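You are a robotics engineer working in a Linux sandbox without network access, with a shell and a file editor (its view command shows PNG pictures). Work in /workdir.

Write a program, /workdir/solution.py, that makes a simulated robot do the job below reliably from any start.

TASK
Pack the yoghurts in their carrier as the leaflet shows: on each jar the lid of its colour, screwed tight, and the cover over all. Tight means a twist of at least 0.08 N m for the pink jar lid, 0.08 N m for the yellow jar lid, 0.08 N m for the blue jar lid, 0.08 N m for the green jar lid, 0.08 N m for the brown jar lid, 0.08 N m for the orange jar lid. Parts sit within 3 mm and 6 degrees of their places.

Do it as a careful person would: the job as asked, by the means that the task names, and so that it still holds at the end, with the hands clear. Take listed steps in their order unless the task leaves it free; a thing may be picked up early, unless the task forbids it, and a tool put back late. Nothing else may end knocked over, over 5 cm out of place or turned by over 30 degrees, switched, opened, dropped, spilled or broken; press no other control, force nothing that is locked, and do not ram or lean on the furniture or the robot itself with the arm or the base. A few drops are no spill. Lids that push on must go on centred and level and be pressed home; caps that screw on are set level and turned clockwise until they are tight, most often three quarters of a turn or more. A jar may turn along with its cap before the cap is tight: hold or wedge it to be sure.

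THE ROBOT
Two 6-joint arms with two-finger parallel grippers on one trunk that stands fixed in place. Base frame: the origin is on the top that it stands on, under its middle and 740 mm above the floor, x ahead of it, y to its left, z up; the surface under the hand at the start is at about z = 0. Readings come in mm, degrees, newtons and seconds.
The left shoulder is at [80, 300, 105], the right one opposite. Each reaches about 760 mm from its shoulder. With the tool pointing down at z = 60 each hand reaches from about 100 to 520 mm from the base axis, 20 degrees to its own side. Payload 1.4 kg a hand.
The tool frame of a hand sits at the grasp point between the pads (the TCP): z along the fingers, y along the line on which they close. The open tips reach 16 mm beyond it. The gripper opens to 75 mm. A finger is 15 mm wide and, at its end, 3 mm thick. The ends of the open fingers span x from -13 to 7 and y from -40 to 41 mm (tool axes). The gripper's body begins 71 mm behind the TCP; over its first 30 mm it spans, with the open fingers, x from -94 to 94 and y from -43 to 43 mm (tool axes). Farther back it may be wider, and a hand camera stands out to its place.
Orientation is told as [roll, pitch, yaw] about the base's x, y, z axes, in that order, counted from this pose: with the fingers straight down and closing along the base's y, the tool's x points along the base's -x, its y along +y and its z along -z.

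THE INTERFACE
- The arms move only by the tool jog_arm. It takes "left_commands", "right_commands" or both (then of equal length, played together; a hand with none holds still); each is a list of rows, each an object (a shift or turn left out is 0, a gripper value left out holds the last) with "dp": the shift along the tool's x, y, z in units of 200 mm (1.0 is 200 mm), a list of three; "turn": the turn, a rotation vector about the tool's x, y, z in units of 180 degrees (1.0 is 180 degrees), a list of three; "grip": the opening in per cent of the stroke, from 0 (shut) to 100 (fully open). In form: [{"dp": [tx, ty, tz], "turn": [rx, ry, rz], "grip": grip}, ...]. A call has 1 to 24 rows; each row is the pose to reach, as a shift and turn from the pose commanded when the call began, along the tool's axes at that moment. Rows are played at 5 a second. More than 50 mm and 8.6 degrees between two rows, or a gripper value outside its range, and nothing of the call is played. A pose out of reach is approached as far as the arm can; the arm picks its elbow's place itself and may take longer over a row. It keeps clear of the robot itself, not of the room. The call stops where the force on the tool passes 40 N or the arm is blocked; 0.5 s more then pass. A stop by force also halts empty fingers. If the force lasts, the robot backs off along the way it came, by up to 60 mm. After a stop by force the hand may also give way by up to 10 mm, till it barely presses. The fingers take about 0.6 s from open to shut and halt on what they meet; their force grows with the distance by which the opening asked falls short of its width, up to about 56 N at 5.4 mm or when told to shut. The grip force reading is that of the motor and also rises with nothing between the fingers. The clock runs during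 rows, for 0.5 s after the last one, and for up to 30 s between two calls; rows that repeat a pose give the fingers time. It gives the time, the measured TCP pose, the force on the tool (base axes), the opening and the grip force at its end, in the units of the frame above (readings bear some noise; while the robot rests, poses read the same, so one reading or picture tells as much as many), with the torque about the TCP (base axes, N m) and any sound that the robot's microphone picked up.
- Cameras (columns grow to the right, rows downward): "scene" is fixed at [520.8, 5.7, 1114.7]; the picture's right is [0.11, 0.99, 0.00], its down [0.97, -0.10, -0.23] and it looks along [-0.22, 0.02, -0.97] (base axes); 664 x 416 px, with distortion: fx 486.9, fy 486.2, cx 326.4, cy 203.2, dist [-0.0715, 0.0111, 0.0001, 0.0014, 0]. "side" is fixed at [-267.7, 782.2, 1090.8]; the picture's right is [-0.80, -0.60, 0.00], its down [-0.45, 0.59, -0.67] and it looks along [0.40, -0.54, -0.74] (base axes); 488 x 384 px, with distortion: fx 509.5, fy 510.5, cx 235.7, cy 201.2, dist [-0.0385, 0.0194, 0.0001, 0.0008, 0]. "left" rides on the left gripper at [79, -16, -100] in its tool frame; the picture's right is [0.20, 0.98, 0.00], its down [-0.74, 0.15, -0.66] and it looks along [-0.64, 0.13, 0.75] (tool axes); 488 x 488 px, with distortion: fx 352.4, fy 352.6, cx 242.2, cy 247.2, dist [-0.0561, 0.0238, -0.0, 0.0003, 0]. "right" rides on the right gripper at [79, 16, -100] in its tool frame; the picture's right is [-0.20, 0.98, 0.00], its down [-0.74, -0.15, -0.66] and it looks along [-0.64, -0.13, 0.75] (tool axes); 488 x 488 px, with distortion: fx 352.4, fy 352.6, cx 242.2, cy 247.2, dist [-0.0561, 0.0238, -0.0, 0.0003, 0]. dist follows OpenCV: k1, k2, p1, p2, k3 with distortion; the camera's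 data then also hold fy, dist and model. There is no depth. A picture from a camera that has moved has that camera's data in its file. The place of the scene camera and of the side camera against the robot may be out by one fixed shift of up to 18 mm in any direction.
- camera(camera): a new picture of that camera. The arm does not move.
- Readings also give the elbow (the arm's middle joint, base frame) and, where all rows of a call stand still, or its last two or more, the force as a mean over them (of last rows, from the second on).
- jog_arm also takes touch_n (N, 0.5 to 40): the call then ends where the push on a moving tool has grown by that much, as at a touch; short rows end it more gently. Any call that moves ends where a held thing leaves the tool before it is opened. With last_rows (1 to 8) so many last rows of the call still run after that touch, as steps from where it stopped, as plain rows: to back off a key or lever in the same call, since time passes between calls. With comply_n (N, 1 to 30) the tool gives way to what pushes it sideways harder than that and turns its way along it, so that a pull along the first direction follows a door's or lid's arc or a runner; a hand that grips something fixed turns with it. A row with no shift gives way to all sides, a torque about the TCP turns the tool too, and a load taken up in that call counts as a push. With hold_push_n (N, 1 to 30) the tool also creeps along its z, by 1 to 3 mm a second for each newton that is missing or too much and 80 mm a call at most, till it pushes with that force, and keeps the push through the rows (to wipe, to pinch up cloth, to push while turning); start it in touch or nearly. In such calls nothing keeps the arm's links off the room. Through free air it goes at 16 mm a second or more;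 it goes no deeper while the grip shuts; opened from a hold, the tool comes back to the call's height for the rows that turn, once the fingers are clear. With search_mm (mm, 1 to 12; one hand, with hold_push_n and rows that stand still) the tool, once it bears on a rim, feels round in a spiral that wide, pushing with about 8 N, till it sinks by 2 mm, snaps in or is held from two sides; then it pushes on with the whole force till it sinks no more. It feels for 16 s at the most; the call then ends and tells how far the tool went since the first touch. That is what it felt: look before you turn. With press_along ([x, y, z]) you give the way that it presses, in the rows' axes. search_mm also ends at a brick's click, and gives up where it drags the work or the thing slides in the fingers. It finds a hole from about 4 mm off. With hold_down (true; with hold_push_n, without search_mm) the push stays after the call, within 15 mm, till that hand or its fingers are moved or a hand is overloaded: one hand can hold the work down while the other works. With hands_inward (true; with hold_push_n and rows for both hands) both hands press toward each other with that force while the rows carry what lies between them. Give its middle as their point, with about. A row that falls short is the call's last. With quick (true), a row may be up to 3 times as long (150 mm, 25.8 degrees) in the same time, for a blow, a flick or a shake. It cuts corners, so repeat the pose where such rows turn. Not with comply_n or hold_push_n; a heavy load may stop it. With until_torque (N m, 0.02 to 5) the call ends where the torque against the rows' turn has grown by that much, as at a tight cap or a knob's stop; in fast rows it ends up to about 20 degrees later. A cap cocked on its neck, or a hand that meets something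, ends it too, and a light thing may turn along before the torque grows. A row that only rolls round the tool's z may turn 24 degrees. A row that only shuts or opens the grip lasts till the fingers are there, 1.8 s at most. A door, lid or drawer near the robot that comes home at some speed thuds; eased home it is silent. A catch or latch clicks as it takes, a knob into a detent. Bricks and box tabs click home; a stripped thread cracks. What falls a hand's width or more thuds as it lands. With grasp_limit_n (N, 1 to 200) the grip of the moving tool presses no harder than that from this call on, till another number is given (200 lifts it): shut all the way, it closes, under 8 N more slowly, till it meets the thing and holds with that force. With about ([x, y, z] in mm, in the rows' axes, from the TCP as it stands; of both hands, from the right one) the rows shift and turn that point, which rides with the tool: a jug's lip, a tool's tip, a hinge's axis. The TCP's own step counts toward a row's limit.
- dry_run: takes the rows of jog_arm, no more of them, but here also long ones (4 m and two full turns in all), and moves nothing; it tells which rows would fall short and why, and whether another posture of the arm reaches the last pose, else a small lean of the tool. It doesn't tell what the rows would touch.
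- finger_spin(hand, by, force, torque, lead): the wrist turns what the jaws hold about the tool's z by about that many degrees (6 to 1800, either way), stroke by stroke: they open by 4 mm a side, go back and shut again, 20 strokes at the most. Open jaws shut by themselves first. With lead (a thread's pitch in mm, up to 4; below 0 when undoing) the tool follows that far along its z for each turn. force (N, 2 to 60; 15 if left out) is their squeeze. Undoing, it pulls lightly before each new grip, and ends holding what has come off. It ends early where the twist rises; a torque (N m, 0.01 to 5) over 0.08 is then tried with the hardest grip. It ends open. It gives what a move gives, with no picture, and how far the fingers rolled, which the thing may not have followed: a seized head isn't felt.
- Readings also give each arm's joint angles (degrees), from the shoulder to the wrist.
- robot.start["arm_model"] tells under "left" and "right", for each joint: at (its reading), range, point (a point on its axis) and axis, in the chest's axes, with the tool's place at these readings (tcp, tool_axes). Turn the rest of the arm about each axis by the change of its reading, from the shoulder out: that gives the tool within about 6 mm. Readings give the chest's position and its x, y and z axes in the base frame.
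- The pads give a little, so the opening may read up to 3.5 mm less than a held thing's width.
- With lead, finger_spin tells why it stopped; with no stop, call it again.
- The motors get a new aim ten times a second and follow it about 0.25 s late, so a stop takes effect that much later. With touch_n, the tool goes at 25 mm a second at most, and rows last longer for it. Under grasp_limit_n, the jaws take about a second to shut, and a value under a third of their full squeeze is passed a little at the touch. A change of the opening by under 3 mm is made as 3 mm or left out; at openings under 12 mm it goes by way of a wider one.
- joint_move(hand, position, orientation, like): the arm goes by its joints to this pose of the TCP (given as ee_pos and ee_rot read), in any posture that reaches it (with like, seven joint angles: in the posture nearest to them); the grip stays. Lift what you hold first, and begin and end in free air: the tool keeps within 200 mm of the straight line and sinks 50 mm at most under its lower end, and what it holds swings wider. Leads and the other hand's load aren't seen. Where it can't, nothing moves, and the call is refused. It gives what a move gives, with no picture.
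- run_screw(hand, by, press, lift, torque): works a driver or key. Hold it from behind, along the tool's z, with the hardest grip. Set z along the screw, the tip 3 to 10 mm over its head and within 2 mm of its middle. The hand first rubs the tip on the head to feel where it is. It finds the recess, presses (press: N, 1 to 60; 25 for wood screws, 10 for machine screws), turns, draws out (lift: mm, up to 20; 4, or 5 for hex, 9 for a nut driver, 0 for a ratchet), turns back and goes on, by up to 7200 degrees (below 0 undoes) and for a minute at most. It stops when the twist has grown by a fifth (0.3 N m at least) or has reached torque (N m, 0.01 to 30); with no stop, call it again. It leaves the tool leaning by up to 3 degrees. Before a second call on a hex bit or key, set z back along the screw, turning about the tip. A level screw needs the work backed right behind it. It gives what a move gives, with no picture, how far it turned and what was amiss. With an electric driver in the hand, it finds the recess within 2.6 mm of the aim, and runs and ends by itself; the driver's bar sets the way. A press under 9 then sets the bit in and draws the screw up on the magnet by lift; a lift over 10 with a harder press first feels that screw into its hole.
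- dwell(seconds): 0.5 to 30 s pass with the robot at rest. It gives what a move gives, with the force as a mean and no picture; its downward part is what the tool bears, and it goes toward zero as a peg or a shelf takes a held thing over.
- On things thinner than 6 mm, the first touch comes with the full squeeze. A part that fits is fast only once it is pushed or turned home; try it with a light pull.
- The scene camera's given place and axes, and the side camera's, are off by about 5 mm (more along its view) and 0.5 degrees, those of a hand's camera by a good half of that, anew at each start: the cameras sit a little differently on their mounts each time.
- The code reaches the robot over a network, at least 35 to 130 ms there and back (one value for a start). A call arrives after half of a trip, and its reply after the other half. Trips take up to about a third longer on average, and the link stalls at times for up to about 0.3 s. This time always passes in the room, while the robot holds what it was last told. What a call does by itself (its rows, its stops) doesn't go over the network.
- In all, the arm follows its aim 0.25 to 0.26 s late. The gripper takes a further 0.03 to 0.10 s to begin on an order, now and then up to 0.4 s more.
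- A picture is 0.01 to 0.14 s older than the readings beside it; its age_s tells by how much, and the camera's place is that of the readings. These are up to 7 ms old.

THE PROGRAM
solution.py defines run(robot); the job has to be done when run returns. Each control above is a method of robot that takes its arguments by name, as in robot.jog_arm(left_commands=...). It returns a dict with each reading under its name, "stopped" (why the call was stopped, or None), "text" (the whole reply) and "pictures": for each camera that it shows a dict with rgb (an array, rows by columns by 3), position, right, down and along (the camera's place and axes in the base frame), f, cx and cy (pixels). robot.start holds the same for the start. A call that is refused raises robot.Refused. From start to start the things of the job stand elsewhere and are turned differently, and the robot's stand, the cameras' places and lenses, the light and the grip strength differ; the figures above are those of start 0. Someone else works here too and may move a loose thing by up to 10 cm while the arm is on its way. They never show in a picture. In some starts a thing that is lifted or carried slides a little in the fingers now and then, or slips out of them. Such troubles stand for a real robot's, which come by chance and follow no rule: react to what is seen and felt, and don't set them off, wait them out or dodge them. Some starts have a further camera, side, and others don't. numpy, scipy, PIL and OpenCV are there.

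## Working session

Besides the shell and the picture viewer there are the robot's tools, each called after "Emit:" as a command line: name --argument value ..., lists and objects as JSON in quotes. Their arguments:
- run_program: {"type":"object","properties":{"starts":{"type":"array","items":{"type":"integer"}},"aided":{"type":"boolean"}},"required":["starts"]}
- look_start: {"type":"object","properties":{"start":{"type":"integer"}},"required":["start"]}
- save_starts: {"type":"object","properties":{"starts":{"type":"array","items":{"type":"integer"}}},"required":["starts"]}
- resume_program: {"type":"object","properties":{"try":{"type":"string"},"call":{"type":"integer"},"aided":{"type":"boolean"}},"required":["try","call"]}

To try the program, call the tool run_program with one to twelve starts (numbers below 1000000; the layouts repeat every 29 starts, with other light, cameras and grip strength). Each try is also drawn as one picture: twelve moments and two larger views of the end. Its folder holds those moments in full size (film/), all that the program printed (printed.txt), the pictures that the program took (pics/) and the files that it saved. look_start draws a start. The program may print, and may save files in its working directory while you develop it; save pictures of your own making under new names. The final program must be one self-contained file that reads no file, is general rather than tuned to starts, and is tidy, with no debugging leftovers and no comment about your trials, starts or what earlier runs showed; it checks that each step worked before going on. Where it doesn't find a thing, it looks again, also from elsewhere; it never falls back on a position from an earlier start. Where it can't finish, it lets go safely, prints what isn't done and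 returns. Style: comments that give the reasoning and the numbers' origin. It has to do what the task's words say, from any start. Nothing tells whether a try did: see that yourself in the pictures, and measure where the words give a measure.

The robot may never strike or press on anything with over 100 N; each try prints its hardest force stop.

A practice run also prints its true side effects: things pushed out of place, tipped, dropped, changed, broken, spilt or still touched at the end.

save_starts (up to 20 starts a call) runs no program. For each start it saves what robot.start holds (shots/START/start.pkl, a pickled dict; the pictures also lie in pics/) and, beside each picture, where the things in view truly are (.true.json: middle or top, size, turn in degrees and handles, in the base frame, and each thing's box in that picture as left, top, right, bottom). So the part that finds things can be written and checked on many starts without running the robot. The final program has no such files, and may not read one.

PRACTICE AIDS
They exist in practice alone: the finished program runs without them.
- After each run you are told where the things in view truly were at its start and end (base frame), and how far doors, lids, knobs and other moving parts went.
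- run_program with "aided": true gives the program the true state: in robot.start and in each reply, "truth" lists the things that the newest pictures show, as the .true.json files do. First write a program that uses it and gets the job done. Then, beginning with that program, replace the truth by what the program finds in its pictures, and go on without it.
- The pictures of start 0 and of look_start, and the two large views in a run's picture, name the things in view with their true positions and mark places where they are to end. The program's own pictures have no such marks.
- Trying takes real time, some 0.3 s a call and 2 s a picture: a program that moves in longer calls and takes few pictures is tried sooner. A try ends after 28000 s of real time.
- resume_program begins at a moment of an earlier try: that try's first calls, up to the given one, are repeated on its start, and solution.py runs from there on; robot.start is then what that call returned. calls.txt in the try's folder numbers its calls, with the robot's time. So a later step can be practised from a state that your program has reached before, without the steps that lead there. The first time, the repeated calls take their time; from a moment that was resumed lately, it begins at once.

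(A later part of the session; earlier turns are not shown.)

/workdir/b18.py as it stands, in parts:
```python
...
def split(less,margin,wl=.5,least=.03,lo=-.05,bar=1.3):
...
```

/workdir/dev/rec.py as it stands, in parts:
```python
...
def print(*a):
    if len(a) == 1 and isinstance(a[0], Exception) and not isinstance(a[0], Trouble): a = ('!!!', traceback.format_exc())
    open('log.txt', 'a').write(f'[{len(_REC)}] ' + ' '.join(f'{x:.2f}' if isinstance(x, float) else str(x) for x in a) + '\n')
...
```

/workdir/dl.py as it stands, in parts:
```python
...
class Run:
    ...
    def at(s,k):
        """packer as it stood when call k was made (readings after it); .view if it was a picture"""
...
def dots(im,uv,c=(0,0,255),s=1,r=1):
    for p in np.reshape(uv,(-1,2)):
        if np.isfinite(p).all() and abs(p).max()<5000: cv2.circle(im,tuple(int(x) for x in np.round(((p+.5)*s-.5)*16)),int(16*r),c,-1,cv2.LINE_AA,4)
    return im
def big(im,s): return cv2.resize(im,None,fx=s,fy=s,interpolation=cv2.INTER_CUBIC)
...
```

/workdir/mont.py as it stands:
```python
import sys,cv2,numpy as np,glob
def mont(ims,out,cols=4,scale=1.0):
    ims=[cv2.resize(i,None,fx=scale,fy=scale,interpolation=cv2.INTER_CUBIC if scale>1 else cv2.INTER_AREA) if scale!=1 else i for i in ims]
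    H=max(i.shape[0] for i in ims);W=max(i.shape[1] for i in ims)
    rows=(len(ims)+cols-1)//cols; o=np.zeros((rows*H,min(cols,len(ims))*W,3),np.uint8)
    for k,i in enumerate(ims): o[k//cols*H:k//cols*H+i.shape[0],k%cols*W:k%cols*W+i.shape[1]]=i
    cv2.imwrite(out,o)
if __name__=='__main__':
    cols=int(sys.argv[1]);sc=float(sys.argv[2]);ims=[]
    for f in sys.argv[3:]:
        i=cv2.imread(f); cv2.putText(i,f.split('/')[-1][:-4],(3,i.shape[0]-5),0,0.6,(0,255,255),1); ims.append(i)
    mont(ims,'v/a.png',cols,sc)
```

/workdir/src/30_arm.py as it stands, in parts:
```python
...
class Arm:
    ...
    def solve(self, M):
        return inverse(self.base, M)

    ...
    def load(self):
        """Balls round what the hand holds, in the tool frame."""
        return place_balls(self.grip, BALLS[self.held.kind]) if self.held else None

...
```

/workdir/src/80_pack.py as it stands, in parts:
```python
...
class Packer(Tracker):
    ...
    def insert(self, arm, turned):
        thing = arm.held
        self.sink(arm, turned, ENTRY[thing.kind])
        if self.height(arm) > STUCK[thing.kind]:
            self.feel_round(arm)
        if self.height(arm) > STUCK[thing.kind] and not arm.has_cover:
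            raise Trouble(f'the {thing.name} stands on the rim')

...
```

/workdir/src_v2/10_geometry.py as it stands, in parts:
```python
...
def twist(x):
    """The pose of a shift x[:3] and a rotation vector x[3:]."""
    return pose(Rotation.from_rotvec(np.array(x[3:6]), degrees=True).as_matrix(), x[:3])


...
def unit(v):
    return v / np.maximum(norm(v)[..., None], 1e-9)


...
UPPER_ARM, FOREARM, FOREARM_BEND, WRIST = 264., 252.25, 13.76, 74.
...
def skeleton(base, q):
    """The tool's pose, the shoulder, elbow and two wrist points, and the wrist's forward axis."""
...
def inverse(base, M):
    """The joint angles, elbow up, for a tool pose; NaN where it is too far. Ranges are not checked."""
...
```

```bash
cd /workdir && ls runs/022_start51/pics | head -8; ls shots | tr '\n' ' '; ls shots/22/pics shots/22 2>/dev/null; cat start0/pics/000_side.json
```

```text
000_left.json
000_left.png
000_right.json
000_right.png
000_scene.json
000_scene.png
000_side.json
000_side.png
0 1 10 11 12 13 14 15 16 17 18 19 2 20 21 22 23 24 25 26 27 28 29 3 30 31 32 33 34 35 36 37 38 39 4 5 6 7 8 9 shots/22:
pics
start.pkl

shots/22/pics:
000_left.json
000_left.png
000_left.true.json
000_right.json
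000_right.png
000_right.true.json
000_scene.json
000_scene.png
000_scene.true.json
000_side.json
000_side.png
000_side.true.json
{"position": [-267.7, 782.2, 1090.8], "right": [-0.8007, -0.599, 0.0], "down": [-0.4452, 0.595, -0.6692], "along": [0.4008, -0.5358, -0.7431], "f": 509.5, "cx": 235.7, "cy": 201.2, "fy": 510.5, "dist": [-0.0385, 0.0194, 0.0001, 0.0008, 0], "model": "radial", "age_s": 0.091}
```

Emit:
look_start --start 51

```text
time: 0.0
left_ee_pos: [396.7, 297.3, 125.5]
left_ee_rot: [-0.1, 0.8, 0.0]
left_ft_force: [-0.3, 0.0, -0.2]
left_wrist_torque: [0.02, 0.02, 0.0]
left_gripper_width: 74.9
left_grasp_force: 0.1
left_joint angles: [0.4, 25.3, 0.0, 73.6, 81.9, 89.9, 0.3]
left_elbow: [193.0, 299.1, 343.9]
right_ee_pos: [399.3, -296.6, 127.5]
right_ee_rot: [0.2, 1.1, -0.1]
right_ft_force: [1.5, -0.7, 0.7]
right_wrist_torque: [-0.02, 0.02, -0.01]
right_gripper_width: 74.9
right_grasp_force: 0.1
right_joint angles: [0.4, 26.2, 0.0, 71.8, 83.0, 89.8, 0.5]
right_elbow: [197.0, -299.2, 341.8]
chest position: [-0.0, -0.1, 105.0]
chest axes: [[1.0, 0.0, 0.0], [0.0, 1.0, 0.0], [0.0, 0.0, 1.0]]
pictures: runs/023_start51/pics/000_scene.png, runs/023_start51/pics/000_right.png, runs/023_start51/pics/000_left.png, runs/023_start51/pics/000_side.png
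```

```bash
cd /workdir && cat > /tmp/a.py <<'E'
import sys; sys.path.insert(0,'/workdir')
from dl import *
import json
ims=[]
for d,cam in (('runs/022_start51','side'),('runs/022_start51','scene'),('runs/019_start28','side'),('runs/019_start28','scene')):
    f=f'{d}/pics/000_{cam}'
    if not os.path.exists(f+'.png'): continue
    im=cv2.imread(f+'.png'); c=json.load(open(f+'.json'))
    im=big((255*(im/255.)**.7).astype(np.uint8),2)
    R=np.array([c['right'],c['down'],c['along']])
    def pr(P):
        P=np.array(P,float).reshape(-1,3)
        uv,_=cv2.projectPoints((P-c['position'])@R.T,np.zeros(3),np.zeros(3),np.array([[c['f'],0,c['cx']],[0,c['fy'],c['cy']],[0,0,1]]),np.array(c['dist'],float)); return uv.reshape(-1,2)
    w=-500 if '51' in d else -450
    dots(im,pr([(x,w,z) for x in range(-400,601,100) for z in (0,100,200,300,400)]),(0,0,255),2,2)
    dots(im,pr([(0,w,z) for z in (0,100,200,300,400)]),(255,0,0),2,3)
    ims.append(cv2.copyMakeBorder(im,0,832-im.shape[0],0,1328-im.shape[1],0)[:, :1328])
mont(ims,'m238.png',2)
E
python3 /tmp/a.py
```

```text
(no output)
```

View /workdir/m238.png

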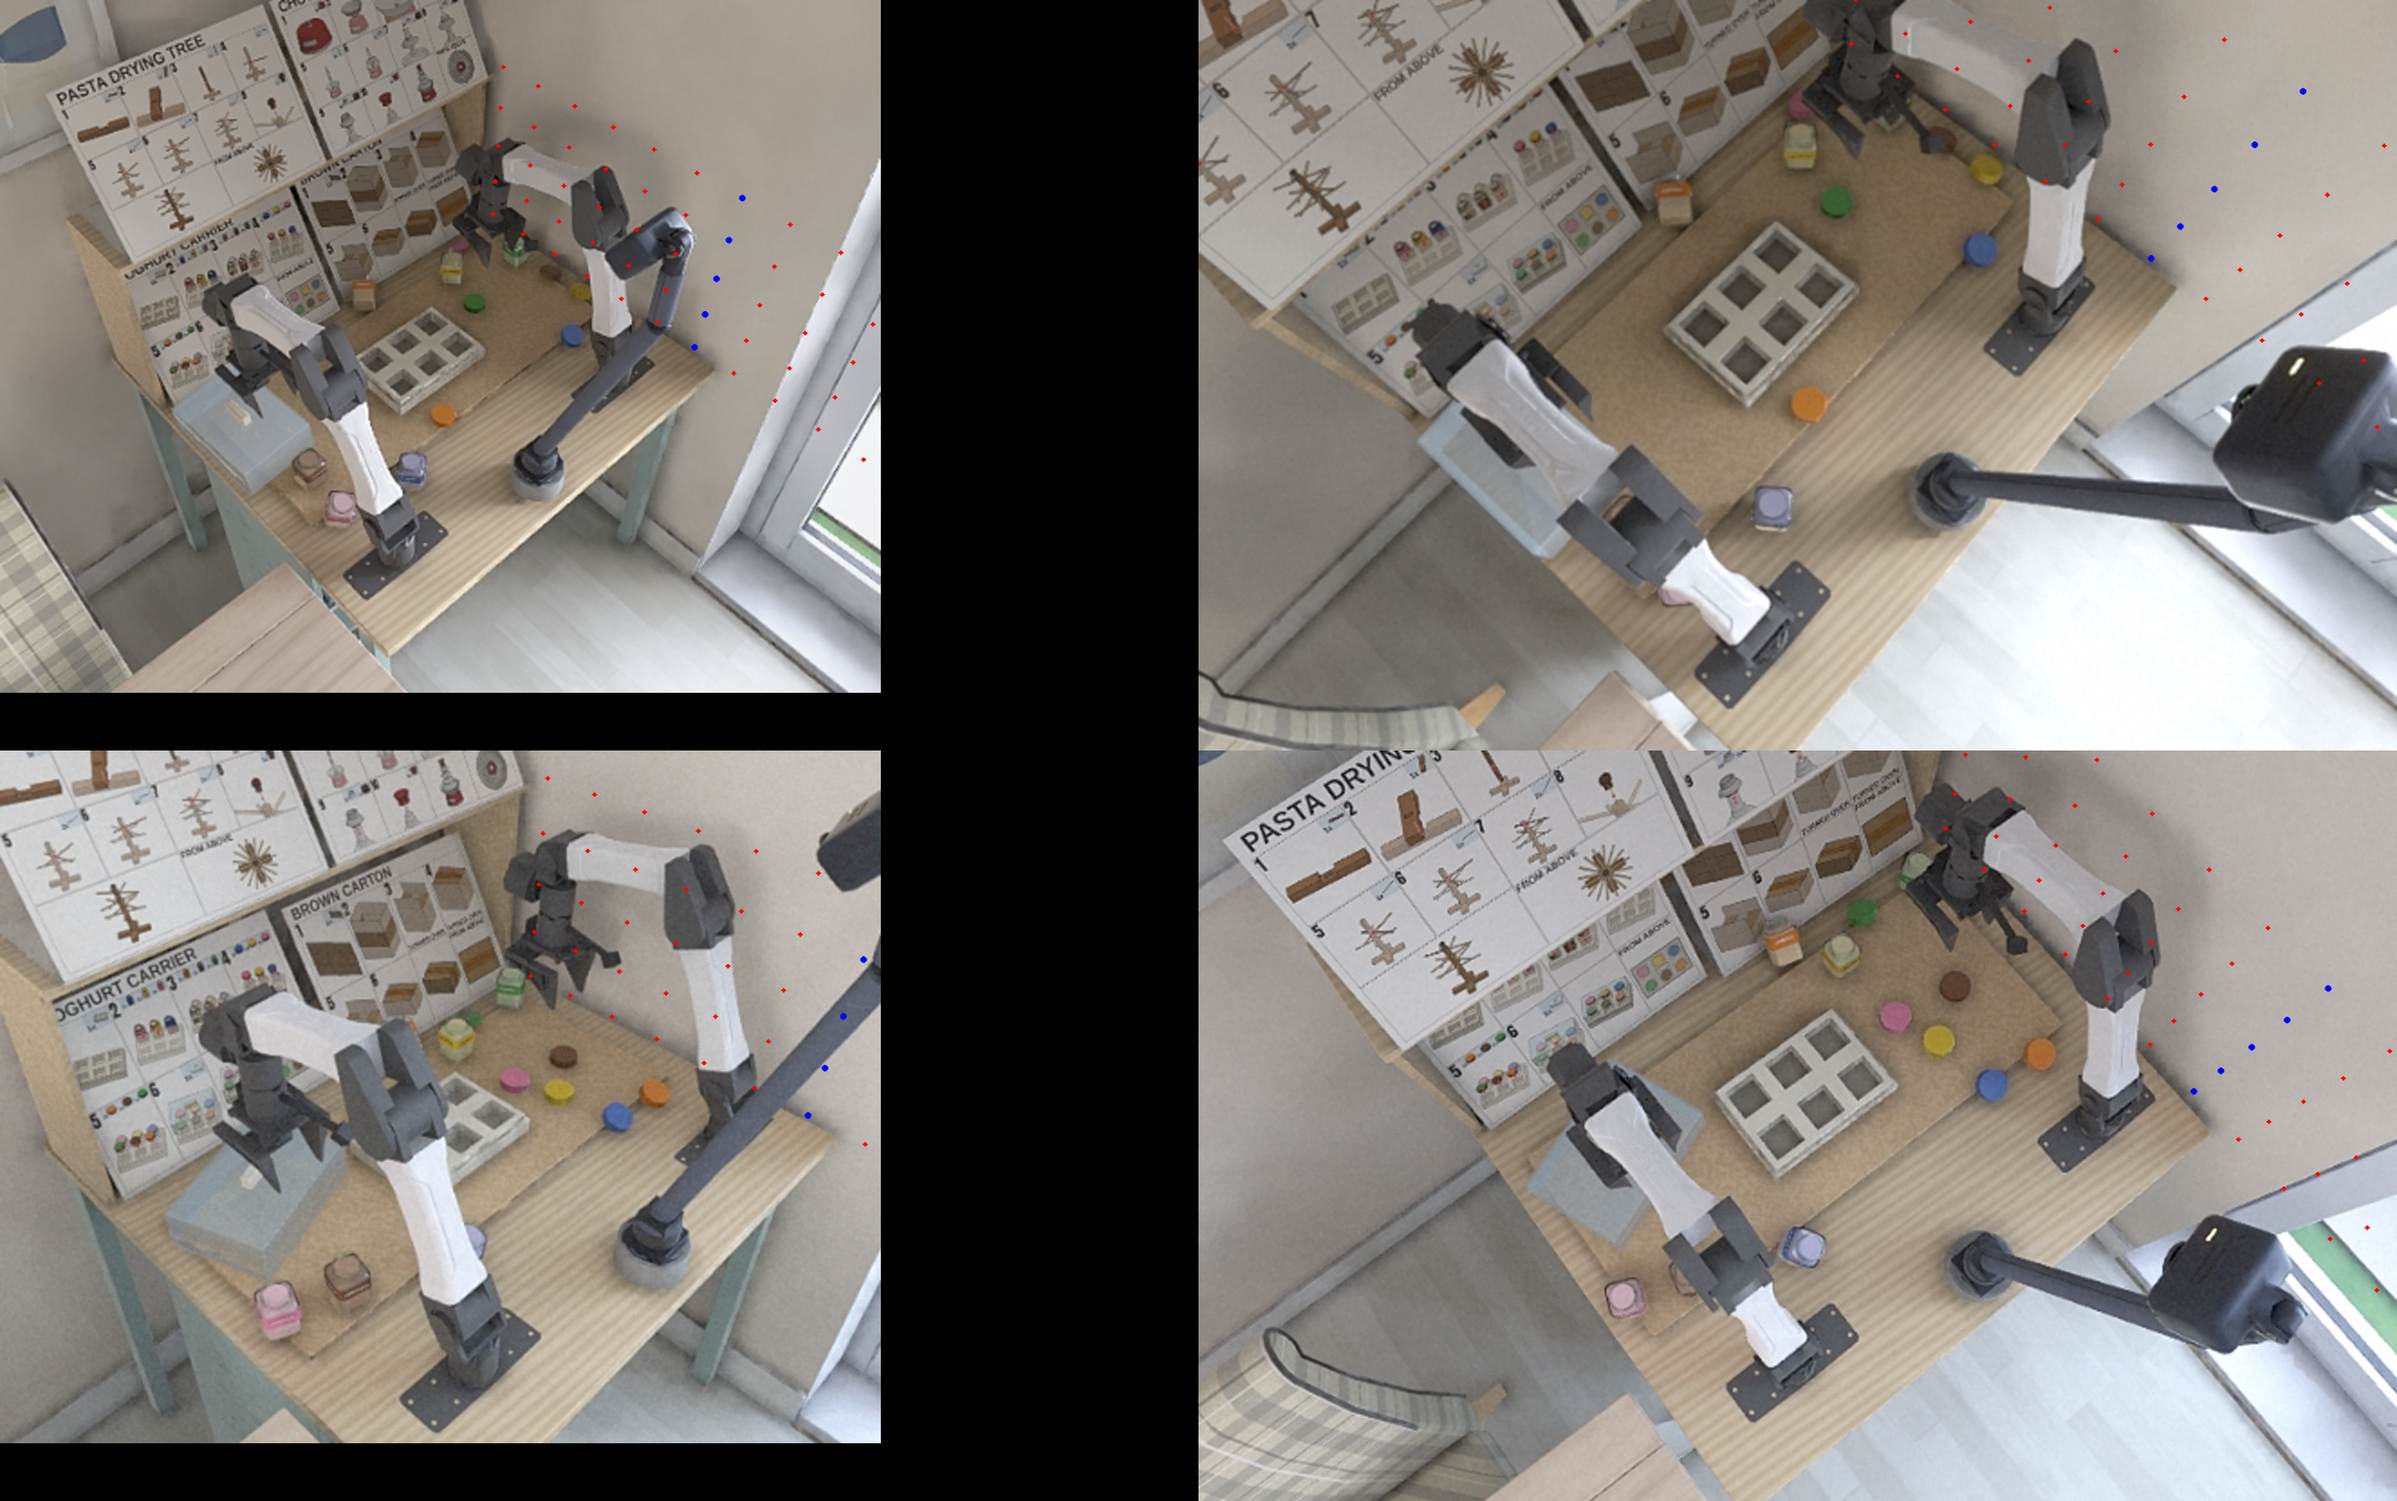

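```bash
cd /workdir && cat > /tmp/a.py <<'E'
import sys; sys.path.insert(0,'/workdir')
from dl import *
import json
s=2414/2656*2
def ray(d,cam,uv):
    c=json.load(open(f'{d}/pics/000_{cam}.json'))
    R=np.array([c['right'],c['down'],c['along']])
    n=cv2.undistortPoints(np.array([[uv]],float)/s,np.array([[c['f'],0,c['cx']],[0,c['fy'],c['cy']],[0,0,1]]),np.array(c['dist'],float))[0,0]
    return np.array(c['position']),np.r_[n,1]@R
for d,L in (('runs/022_start51',{'side':[(885,160),(700,578)],'scene':[(2414-1207,240),(2110-1207,445)]}),('runs/019_start28',{'side':[(885,1290-756),(803,1445-756)],'scene':[(2414-1207,1148-756),(2140-1207,1265-756)]})):
    A=[];B=[]
    for cam,pts in L.items():
        for uv in pts:
            o,r=ray(d,cam,uv); n=unit(np.array([r[1],-r[0]])); A.append(n); B.append(n@o[:2])
        print(d,cam,o,'floor',o+r*(-740-o[2])/r[2])
    print(np.linalg.lstsq(np.array(A),np.array(B),rcond=None)[:2])
r=Run('022_start51')
e=r.rec[653]; print(e.keys())
p=r.at(652); a=p.arms[1]
aim=a.aim
for row in e['args']['right_commands']:
    M=aim@twist(np.r_[np.array(row['dp'])*200,np.array(row['turn'])*180]); q=inverse(a.told_base,M)+a.offsets
    sk=skeleton(a.base,q); print(q,'elbow',sk[2],'wrist',sk[3])
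E
python3 /tmp/a.py
```

```text
runs/022_start51 side [-581.1  820.3 1450. ] floor [-195.25 -510.09 -740.  ]
runs/022_start51 scene [  38.8  282.5 1100.8] floor [-195.94 -532.64 -740.  ]
(array([-192.8 , -515.76]), array([6.6]))
runs/019_start28 side [-361.4  811.2 1004.4] floor [-206.83 -433.71 -740.  ]
runs/019_start28 scene [  34.5  335.1 1425.6] floor [-202.46 -453.09 -740.  ]
(array([-205.18, -462.98]), array([7.92]))
dict_keys(['control', 'kw', 'reply', 'pics', 'real', 'tag', 'state'])Traceback (most recent call last):
  File "/tmp/a.py", line 21, in <module>
    for row in e['args']['right_commands']:
               ~^^^^^^^^
KeyError: 'args'
```

```bash
cd /workdir && cat > /tmp/a.py <<'E'
import sys; sys.path.insert(0,'/workdir')
from dl import *
r=Run('022_start51')
for k in 652,653:
    e=r.rec[k]
    p=r.at(k); a=p.arms[1]
    aim=a.aim
    for row in e['kw']['right_commands']:
        M=aim@twist(np.r_[np.array(row['dp'])*200,np.array(row['turn'])*180]); q=inverse(a.told_base,M)+a.offsets
        sk=skeleton(a.base,q); print(k,q,'elbow',sk[2],'wrist',sk[3])
print(r.rec[0]['reply']['arm_model']['right'])
E
python3 /tmp/a.py
```

```text
652 [-33.77 -29.84 137.18  61.18  15.03 -20.35] elbow [ -72.11 -237.78  340.4 ] wrist [ 137.16 -377.74  324.64]
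652 [-32.11 -29.78 134.73  61.2   12.05 -15.73] elbow [ -73.68 -240.61  340.52] wrist [ 139.93 -374.67  335.29]
652 [-30.42 -29.73 132.25  61.22   9.03 -11.05] elbow [ -75.2  -243.51  340.65] wrist [ 142.27 -371.22  346.09]
652 [-28.71 -29.68 129.74  61.23   5.96  -6.29] elbow [ -76.64 -246.5   340.77] wrist [ 144.13 -367.43  357.05]
652 [-26.97 -29.62 127.18  61.25   2.84  -1.46] elbow [ -78.01 -249.57  340.9 ] wrist [ 145.48 -363.32  368.16]
652 [-25.2  -29.56 124.57  61.27  -0.33   3.46] elbow [ -79.31 -252.74  341.03] wrist [ 146.27 -358.89  379.41]
652 [-23.39 -29.51 121.91  61.28  -3.57   8.48] elbow [ -80.53 -256.    341.16] wrist [ 146.45 -354.2   390.82]
652 [-21.45 -29.48 119.36  61.31  -6.66  13.54] elbow [ -81.86 -259.48  341.21] wrist [ 146.05 -349.04  401.75]
652 [-17.72 -30.11 119.74  61.42  -5.85  17.31] elbow [ -86.66 -265.46  339.77] wrist [ 146.34 -339.91  401.37]
652 [-13.99 -30.74 120.12  61.53  -5.04  21.08] elbow [ -91.09 -271.9   338.3 ] wrist [ 146.01 -330.96  400.96]
652 [-10.26 -31.37 120.5   61.64  -4.24  24.86] elbow [ -95.11 -278.78  336.8 ] wrist [ 145.06 -322.23  400.52]
652 [ -6.53 -32.   120.88  61.75  -3.43  28.63] elbow [ -98.68 -286.06  335.28] wrist [ 143.53 -313.77  400.06]
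652 [ -2.8  -32.63 121.26  61.86  -2.62  32.4 ] elbow [-101.76 -293.72  333.73] wrist [ 141.46 -305.6   399.56]
652 [  0.93 -33.26 121.64  61.97  -1.81  36.17] elbow [-104.32 -301.72  332.15] wrist [ 138.86 -297.76  399.04]
652 [  4.66 -33.89 122.03  62.08  -1.    39.94] elbow [-106.34 -310.03  330.54] wrist [ 135.79 -290.28  398.49]
652 [  8.39 -34.52 122.41  62.19  -0.19  43.71] elbow [-107.77 -318.6   328.91] wrist [ 132.26 -283.19  397.91]
653 [ 12.12 -35.15 122.79  62.3    0.62  47.48] elbow [-108.59 -327.41  327.26] wrist [ 128.33 -276.52  397.31]
653 [ 15.85 -35.78 123.17  62.42   1.43  51.25] elbow [-108.79 -336.39  325.57] wrist [ 124.03 -270.28  396.67]
653 [ 19.58 -36.41 123.55  62.53   2.24  55.03] elbow [-108.34 -345.5   323.86] wrist [ 119.39 -264.49  396.01]
653 [ 23.31 -37.04 123.93  62.64   3.05  58.8 ] elbow [-107.22 -354.71  322.13] wrist [ 114.47 -259.17  395.32]
653 [ 27.05 -37.67 124.31  62.75   3.86  62.57] elbow [-105.42 -363.95  320.37] wrist [ 109.29 -254.33  394.61]
653 [ 30.78 -38.3  124.69  62.86   4.67  66.35] elbow [-102.93 -373.18  318.58] wrist [ 103.91 -249.98  393.87]
653 [ 34.51 -38.93 125.08  62.97   5.48  70.12] elbow [ -99.76 -382.35  316.77] wrist [  98.35 -246.12  393.1 ]
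653 [ 38.25 -39.56 125.46  63.08   6.29  73.9 ] elbow [ -95.88 -391.4   314.93] wrist [  92.67 -242.76  392.31]
653 [ 41.99 -40.19 125.84  63.19   7.1   77.68] elbow [ -91.31 -400.28  313.07] wrist [  86.89 -239.89  391.48]
653 [ 45.73 -40.82 126.22  63.3    7.91  81.46] elbow [ -86.06 -408.93  311.18] wrist [  81.07 -237.52  390.64]
653 [ 49.71 -36.8  127.65  63.31   5.14  82.16] elbow [ -68.88 -405.05  322.8 ] wrist [  90.13 -217.51  379.15]
653 [ 53.64 -32.13 129.21  63.29   1.85  82.35] elbow [ -50.93 -396.64  334.97] wrist [  97.62 -194.89  364.3 ]
653 [ 57.47 -27.57 130.73  63.28  -1.35  82.54] elbow [ -34.5  -385.85  345.42] wrist [ 101.14 -173.19  348.05]
653 [ 61.22 -23.12 132.22  63.27  -4.48  82.73] elbow [ -19.83 -373.    354.2 ] wrist [ 101.11 -152.89  330.7 ]
653 [ 64.88 -18.76 133.68  63.26  -7.54  82.91] elbow [  -7.1  -358.46  361.37] wrist [  97.96 -134.38  312.56]
653 [ 66.69 -16.62 134.4   63.25  -9.05  83.  ] elbow [  -1.51 -350.65  364.37] wrist [  95.35 -125.9   303.27]Traceback (most recent call last):
  File "/tmp/a.py", line 11, in <module>
    print(r.rec[0]['reply']['arm_model']['right'])
          ~~~~~~~~~~~~~~~~~^^^^^^^^^^^^^
KeyError: 'arm_model'
```

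```bash
cd /workdir && cat > /tmp/a.py <<'E'
import sys; sys.path.insert(0,'/workdir')
from dl import *
import json
s=2414/2656*2
def ray(d,cam,uv):
    c=json.load(open(f'{d}/pics/000_{cam}.json'))
    R=np.array([c['right'],c['down'],c['along']])
    n=cv2.undistortPoints(np.array([[uv]],float)/s,np.array([[c['f'],0,c['cx']],[0,c['fy'],c['cy']],[0,0,1]]),np.array(c['dist'],float))[0,0]
    return np.array(c['position']),unit(np.r_[n,1]@R)
def tri(d,a,b):
    A=0;B=0
    for cam,uv in (('side',a),('scene',(b[0]-1207,b[1]))):
        o,r=ray(d,cam,uv); P=np.eye(3)-np.outer(r,r); A=A+P; B=B+P@o
    return np.linalg.solve(A,B)
d='runs/022_start51'
print('mast joint',tri(d,(668,325),(2300,525)),'mast foot',tri(d,(543,452),(1972,487)),'table corner',tri(d,(718,373),(2190,290)),'plate R',tri(d,(658,368),(2110,287)), 'plate L',tri(d,(368,602),(1742,712)))
r=Run('022_start51')
for k in range(652,657):
    print(r.rec[k]['reply'].get('right_joint angles'))
# all postures in this run: elbow y extremes that were reached without contact
for name in '022_start51','022_start52','022_start53','019_start23','019_start28','022_start50','022_start49','022_start47','022_start42','022_start46','022_start55','022_start65':
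    r=Run(name); E=[(e['reply']['right_elbow'],e['reply']['right_joint angles'][:3],k) for k,e in enumerate(r.rec) if 'right_elbow' in e.get('reply',{})]
    E.sort(key=lambda x:x[0][1]); print(name,E[:3])
E
python3 /tmp/a.py
```

```text
mast joint [-164.93   -5.48  547.86] mast foot [ 7.84 -7.77 83.71] table corner [ -57.99 -500.87  -28.21] plate R [  37.79 -421.19  -29.95] plate L [ 41.47 387.55 -16.43]
[7.9, -34.4, 0.0, 122.7, 70.0, 89.0, -44.0]
[40.6, -41.4, 0.0, 126.7, 70.0, 83.8, -74.8]
[40.8, -41.1, 0.0, 126.9, 70.0, 84.2, -74.3]
[6.3, -1.9, 0.0, 119.0, 72.3, 98.0, -83.6]
[6.3, -1.8, 0.0, 119.0, 72.1, 98.0, -83.6]
022_start51 [([-57.0, -401.0, 303.1], [40.6, -41.4, 0.0], 653), ([-56.2, -400.0, 304.0], [40.8, -41.1, 0.0], 654), ([-31.2, -396.9, 319.8], [46.7, -35.4, 0.0], 891)]
022_start52 [([-24.0, -384.9, 329.1], [45.2, -31.9, 0.0], 194), ([12.1, -369.1, 348.1], [55.4, -23.2, 0.0], 345), ([-6.0, -347.9, 348.9], [36.2, -22.6, 0.0], 206)]
022_start53 [([42.0, -376.9, 350.1], [76.7, -22.1, 0.0], 447), ([48.9, -371.0, 352.1], [81.6, -20.4, 0.0], 439), ([4.0, -370.9, 345.1], [51.6, -24.9, 0.0], 71)]
019_start23 [([-72.1, -408.0, 288.0], [39.3, -46.2, 0.0], 398), ([29.9, -406.9, 334.0], [74.4, -29.9, 0.0], 821), ([25.9, -406.1, 333.9], [72.2, -29.9, 0.0], 656)]
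019_start28 [([-25.1, -379.1, 331.1], [42.9, -31.0, 0.0], 376), ([-25.9, -377.0, 332.0], [41.8, -30.8, 0.0], 377), ([-65.1, -373.1, 312.3], [30.3, -38.5, 0.0], 389)]
022_start50 [([-60.1, -346.8, 323.0], [21.2, -34.4, 0.0], 533), ([-56.1, -344.9, 326.0], [21.2, -33.0, 0.0], 543), ([-50.0, -344.0, 330.1], [21.6, -31.5, 0.0], 535)]
022_start49 [([44.1, -338.9, 361.8], [68.0, -13.5, 0.0], 428), ([44.1, -338.9, 361.8], [67.9, -13.5, 0.0], 429), ([42.8, -334.0, 363.1], [62.9, -12.6, 0.0], 81)]
022_start47 [([-21.9, -354.1, 340.9], [33.4, -26.5, 0.0], 394), ([-21.9, -354.1, 340.9], [33.5, -26.6, 0.0], 395), ([42.9, -352.0, 358.1], [72.2, -16.5, 0.0], 629)]
022_start42 [([6.8, -358.0, 349.9], [47.4, -21.8, 0.0], 821), ([16.0, -357.0, 352.2], [52.6, -20.4, 0.0], 820), ([17.0, -356.0, 353.0], [52.3, -20.1, 0.0], 818)]
022_start46 [([10.9, -340.8, 354.9], [40.3, -18.5, 0.0], 634), ([-49.0, -338.9, 331.9], [19.6, -30.9, 0.0], 191), ([-39.1, -331.9, 338.2], [17.8, -28.0, 0.0], 200)]
022_start55 [([-50.9, -361.0, 323.9], [28.7, -33.8, 0.0], 388), ([-52.1, -356.9, 326.0], [27.0, -33.4, 0.0], 386), ([-26.0, -346.2, 342.0], [28.5, -26.4, 0.0], 383)]
022_start65 [([23.1, -338.0, 359.0], [46.2, -16.1, 0.0], 391), ([25.0, -336.9, 359.0], [47.2, -15.6, 0.0], 397), ([29.0, -332.0, 360.9], [46.3, -14.1, 0.0], 393)]
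```

```bash
cd /workdir && cat > /tmp/a.py <<'E'
import sys; sys.path.insert(0,'/workdir')
from dl import *
rows=[]
for f in sorted(glob.glob('runs/0*/rec.pkl')):
    name=f.split('/')[1]
    if int(name[:3])<15 or name[:3]=='020': continue
    r=Run(name); st=int(name.split('start')[1])%29
    wall=-500 if st in (22,23,24) else -450
    last=None
    for k,e in enumerate(r.rec):
        if e['control']!='jog_arm' or 'reply' not in e or 'right_commands' not in e['kw'] or e['state']['room'][0] is None: continue
        a=e['state']['arms']['right']; told=np.array([60.,-300,105])
        Ms=np.array([a['aim']@twist(np.r_[np.array(row.get('dp',[0,0,0]))*200,np.array(row.get('turn',[0,0,0]))*180]) for row in e['kw']['right_commands']])
        hit='right forearm leant' in e['reply']['text']
        ja=e['reply']['right_joint angles']
        q=np.array([[ja[0],ja[1],ja[3],0,0,0]])+a['offsets']
        if not e['reply']['stopped']: q=np.r_[q,inverse(told,Ms)+a['offsets']]
        el=skeleton(a['base'],q)[2]; i=np.nanargmin(el[:,1])
        if el[i,1]-wall<104 or hit: rows.append((name,k,hit,i==0,el[i,1]-wall,el[i,0],q[i,0],q[i,1],90-(q[i,1]+q[i,2]-FOREARM_BEND)))
for x in sorted(rows,key=lambda x:-x[-1]): print(x[0],x[1],'HIT' if x[2] else '   ','end' if x[3] else 'row','dist %.0f x %.0f q0 %.0f q1 %.0f up %.0f'%x[4:])
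E
python3 /tmp/a.py | awk '{k=$1" "int($(NF-8)/4)" "int($NF/6)" "$3; if(!(k in s)){s[k]=1;print}}'
```

```text
021_start36 516     row dist 104 x -28 q0 19 q1 -32 up 38
021_start36 455     row dist 102 x -16 q0 22 q1 -30 up 35
021_start35 297     row dist 100 x -53 q0 24 q1 -35 up 34
022_start47 434     row dist 103 x -124 q0 15 q1 -53 up 32
015_start8 93     row dist 104 x -46 q0 23 q1 -28 up 31
021_start36 92     row dist 104 x -9 q0 23 q1 -28 up 31
016_start11 127     row dist 101 x -25 q0 24 q1 -29 up 31
016_start15 632     row dist 102 x -48 q0 25 q1 -32 up 30
015_start11 71     row dist 97 x -8 q0 31 q1 -25 up 30
021_start30 536     row dist 103 x -25 q0 28 q1 -26 up 29
015_start14 84     row dist 98 x -5 q0 32 q1 -25 up 29
016_start19 81     row dist 94 x -41 q0 26 q1 -33 up 28
015_start7 84     row dist 98 x -10 q0 25 q1 -29 up 27
021_start35 296     end dist 100 x -30 q0 29 q1 -29 up 27
016_start19 115     row dist 96 x -19 q0 30 q1 -28 up 27
022_start47 75     row dist 103 x -47 q0 25 q1 -32 up 26
022_start55 240     row dist 99 x -59 q0 24 q1 -32 up 26
021_start38 570     row dist 102 x -60 q0 20 q1 -33 up 26
022_start55 252     row dist 101 x -60 q0 23 q1 -32 up 26
016_start4 630     row dist 101 x -54 q0 26 q1 -31 up 26
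019_start27 258     row dist 104 x -35 q0 22 q1 -33 up 26
015_start13 70     row dist 96 x -27 q0 29 q1 -30 up 26
015_start13 72     row dist 94 x -27 q0 30 q1 -30 up 26
016_start2 74     row dist 100 x -31 q0 30 q1 -28 up 25
016_start11 219     row dist 94 x -15 q0 30 q1 -27 up 25
021_start41 553     row dist 97 x -38 q0 24 q1 -33 up 25
021_start36 461     row dist 103 x -4 q0 25 q1 -27 up 24
016_start14 131     row dist 94 x -19 q0 31 q1 -28 up 24
019_start11 233     row dist 92 x -15 q0 30 q1 -27 up 24
019_start27 415     row dist 98 x -23 q0 27 q1 -30 up 24
021_start36 565     row dist 103 x -10 q0 23 q1 -28 up 23
019_start11 69     row dist 82 x -30 q0 31 q1 -31 up 23
015_start4 109     row dist 100 x -45 q0 29 q1 -29 up 23
019_start23 249     end dist 94 x -34 q0 46 q1 -38 up 23
016_start2 393     row dist 101 x -81 q0 20 q1 -39 up 22
016_start4 196     row dist 103 x -55 q0 25 q1 -30 up 22
019_start23 251     row dist 101 x -26 q0 46 q1 -36 up 22
019_start11 386     row dist 85 x -33 q0 29 q1 -32 up 22
022_start47 253     row dist 103 x -26 q0 30 q1 -27 up 22
021_start39 569     row dist 101 x -33 q0 31 q1 -29 up 21
016_start19 237     row dist 96 x -29 q0 28 q1 -30 up 21
015_start11 112     row dist 99 x 6 q0 35 q1 -22 up 21
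016_start15 73     row dist 89 x -42 q0 32 q1 -32 up 20
022_start46 634     row dist 96 x -55 q0 25 q1 -34 up 20
015_start7 115     row dist 98 x -7 q0 26 q1 -28 up 20
019_start23 483     row dist 99 x -76 q0 35 q1 -47 up 19
019_start3 219     row dist 91 x -56 q0 32 q1 -29 up 19
019_start27 230     end dist 95 x -7 q0 32 q1 -27 up 19
019_start27 269     row dist 95 x -16 q0 30 q1 -29 up 19
022_start51 653 HIT end dist 100 x -97 q0 41 q1 -41 up 19
016_start14 514     row dist 82 x -39 q0 31 q1 -34 up 18
015_start10 99     row dist 96 x 28 q0 61 q1 -19 up 17
022_start46 98     row dist 95 x -30 q0 31 q1 -28 up 17
019_start27 231     row dist 96 x 3 q0 35 q1 -25 up 17
019_start27 756     row dist 100 x 19 q0 39 q1 -22 up 17
016_start4 775     row dist 87 x -46 q0 34 q1 -31 up 15
019_start5 537     row dist 87 x -50 q0 31 q1 -31 up 15
019_start17 106     row dist 103 x -46 q0 24 q1 -31 up 14
022_start47 398     row dist 93 x -29 q0 34 q1 -29 up 14
019_start23 328     end dist 103 x -31 q0 45 q1 -36 up 13
022_start55 386     row dist 90 x -85 q0 23 q1 -39 up 13
022_start55 383     row dist 101 x -51 q0 25 q1 -30 up 13
022_start47 545     row dist 98 x -31 q0 31 q1 -29 up 13
022_start55 389     row dist 93 x -67 q0 25 q1 -35 up 13
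021_start41 554     row dist 90 x -17 q0 31 q1 -29 up 12
019_start11 167     row dist 85 x -25 q0 31 q1 -30 up 12
019_start28 383 HIT row dist 74 x -36 q0 42 q1 -30 up 11
016_start25 747     row dist 102 x 15 q0 41 q1 -22 up 11
016_start25 736     row dist 104 x 18 q0 41 q1 -21 up 11
019_start3 605     row dist 86 x -65 q0 32 q1 -32 up 11
019_start28 379     row dist 78 x -32 q0 42 q1 -29 up 11
019_start23 819     row dist 97 x 3 q0 58 q1 -32 up 11
019_start2 375     row dist 101 x -35 q0 28 q1 -29 up 10
019_start23 398     row dist 91 x -64 q0 40 q1 -45 up 10
019_start5 534     row dist 87 x -32 q0 36 q1 -27 up 10
019_start23 400     row dist 100 x -66 q0 37 q1 -44 up 10
016_start2 493     row dist 87 x -42 q0 32 q1 -32 up 9
019_start27 267     row dist 98 x 7 q0 36 q1 -24 up 9
016_start28 701     row dist 95 x -34 q0 34 q1 -26 up 9
016_start28 633     row dist 90 x -34 q0 36 q1 -27 up 9
022_start42 673     row dist 102 x 37 q0 53 q1 -17 up 9
016_start28 712     row dist 96 x -34 q0 33 q1 -26 up 9
016_start14 510     row dist 98 x -32 q0 26 q1 -31 up 8
022_start55 388     row dist 87 x -61 q0 29 q1 -34 up 8
019_start2 448     row dist 94 x -49 q0 28 q1 -33 up 8
021_start39 294     row dist 98 x -1 q0 44 q1 -23 up 7
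016_start4 166     row dist 75 x -15 q0 50 q1 -27 up 7
019_start28 327     end dist 92 x -41 q0 33 q1 -28 up 7
016_start14 574     row dist 87 x -8 q0 38 q1 -27 up 7
019_start28 329     row dist 93 x -38 q0 33 q1 -28 up 7
016_start4 129     row dist 104 x -28 q0 32 q1 -25 up 7
016_start4 780     row dist 96 x -7 q0 45 q1 -22 up 6
021_start37 364     row dist 98 x -49 q0 26 q1 -29 up 6
019_start23 656     row dist 95 x 33 q0 72 q1 -29 up 6
019_start23 821     row dist 93 x 37 q0 74 q1 -29 up 5
021_start37 567     row dist 103 x -134 q0 13 q1 -52 up 5
022_start47 481     row dist 102 x 27 q0 56 q1 -18 up 4
016_start15 634     row dist 96 x 49 q0 79 q1 -17 up 3
019_start28 393     row dist 90 x -87 q0 24 q1 -39 up 3
019_start28 377 HIT row dist 73 x -37 q0 42 q1 -30 up 3
022_start47 394     row dist 98 x -20 q0 34 q1 -27 up 3
019_start2 205     row dist 91 x -33 q0 33 q1 -29 up 3
019_start11 201     row dist 86 x 27 q0 53 q1 -20 up 2
022_start49 432     row dist 104 x 32 q0 51 q1 -16 up 1
022_start47 629     end dist 103 x 45 q0 73 q1 -16 up 1
016_start28 568     row dist 100 x 8 q0 51 q1 -18 up 1
021_start41 379     row dist 99 x -33 q0 24 q1 -32 up -1
021_start39 491     row dist 98 x -45 q0 29 q1 -32 up -1
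022_start50 533     end dist 101 x -78 q0 21 q1 -34 up -1
021_start41 369     end dist 94 x -45 q0 24 q1 -35 up -1
021_start39 501     row dist 104 x -43 q0 27 q1 -31 up -2
021_start39 493     row dist 100 x -45 q0 28 q1 -32 up -2
022_start50 543     row dist 102 x -72 q0 21 q1 -32 up -3
019_start28 385     row dist 87 x -90 q0 24 q1 -40 up -3
021_start41 565     row dist 90 x 13 q0 42 q1 -23 up -3
019_start11 204     row dist 92 x 44 q0 62 q1 -17 up -4
019_start2 378     end dist 87 x 7 q0 51 q1 -23 up -4
019_start2 389     row dist 96 x 10 q0 48 q1 -21 up -5
021_start37 359     row dist 90 x -10 q0 44 q1 -22 up -5
019_start2 387     row dist 93 x 7 q0 48 q1 -22 up -5
021_start37 560     end dist 102 x -126 q0 14 q1 -49 up -6
019_start28 391 HIT row dist 79 x -80 q0 29 q1 -39 up -6
019_start2 380     row dist 91 x 8 q0 50 q1 -22 up -7
022_start42 823     row dist 97 x 23 q0 46 q1 -20 up -7
016_start14 525     row dist 99 x 41 q0 58 q1 -17 up -7
022_start42 813     end dist 96 x 20 q0 45 q1 -21 up -8
019_start2 450     row dist 103 x 8 q0 43 q1 -20 up -8
019_start5 490     row dist 94 x 33 q0 73 q1 -16 up -8
019_start5 491     row dist 96 x 32 q0 71 q1 -16 up -8
021_start37 629     row dist 94 x 31 q0 73 q1 -16 up -8
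021_start41 373     row dist 104 x -31 q0 22 q1 -31 up -9
019_start3 597     row dist 94 x 6 q0 62 q1 -18 up -9
016_start14 516     row dist 93 x 38 q0 59 q1 -19 up -9
021_start37 174     row dist 103 x 18 q0 55 q1 -16 up -9
016_start25 389     row dist 100 x 66 q0 81 q1 -16 up -11
021_start37 619     end dist 91 x 35 q0 77 q1 -17 up -11
019_start2 382     end dist 97 x 10 q0 47 q1 -21 up -11
021_start37 627     row dist 96 x 34 q0 74 q1 -16 up -11
022_start42 821     row dist 91 x 24 q0 50 q1 -21 up -12
021_start41 558     row dist 89 x 16 q0 44 q1 -23 up -12
021_start37 621     row dist 95 x 35 q0 76 q1 -16 up -13
019_start2 383     row dist 100 x 10 q0 46 q1 -20 up -13
022_start42 817     row dist 95 x 26 q0 49 q1 -20 up -14
021_start41 563     row dist 85 x 18 q0 47 q1 -24 up -14
016_start14 518     row dist 102 x 44 q0 59 q1 -16 up -14
021_start41 562     end dist 84 x 20 q0 48 q1 -23 up -16
021_start37 623     end dist 103 x 34 q0 72 q1 -14 up -17
021_start41 559     row dist 87 x 22 q0 48 q1 -22 up -18
021_start41 560     end dist 87 x 22 q0 48 q1 -23 up -19
022_start42 819     end dist 95 x 31 q0 52 q1 -19 up -20
```

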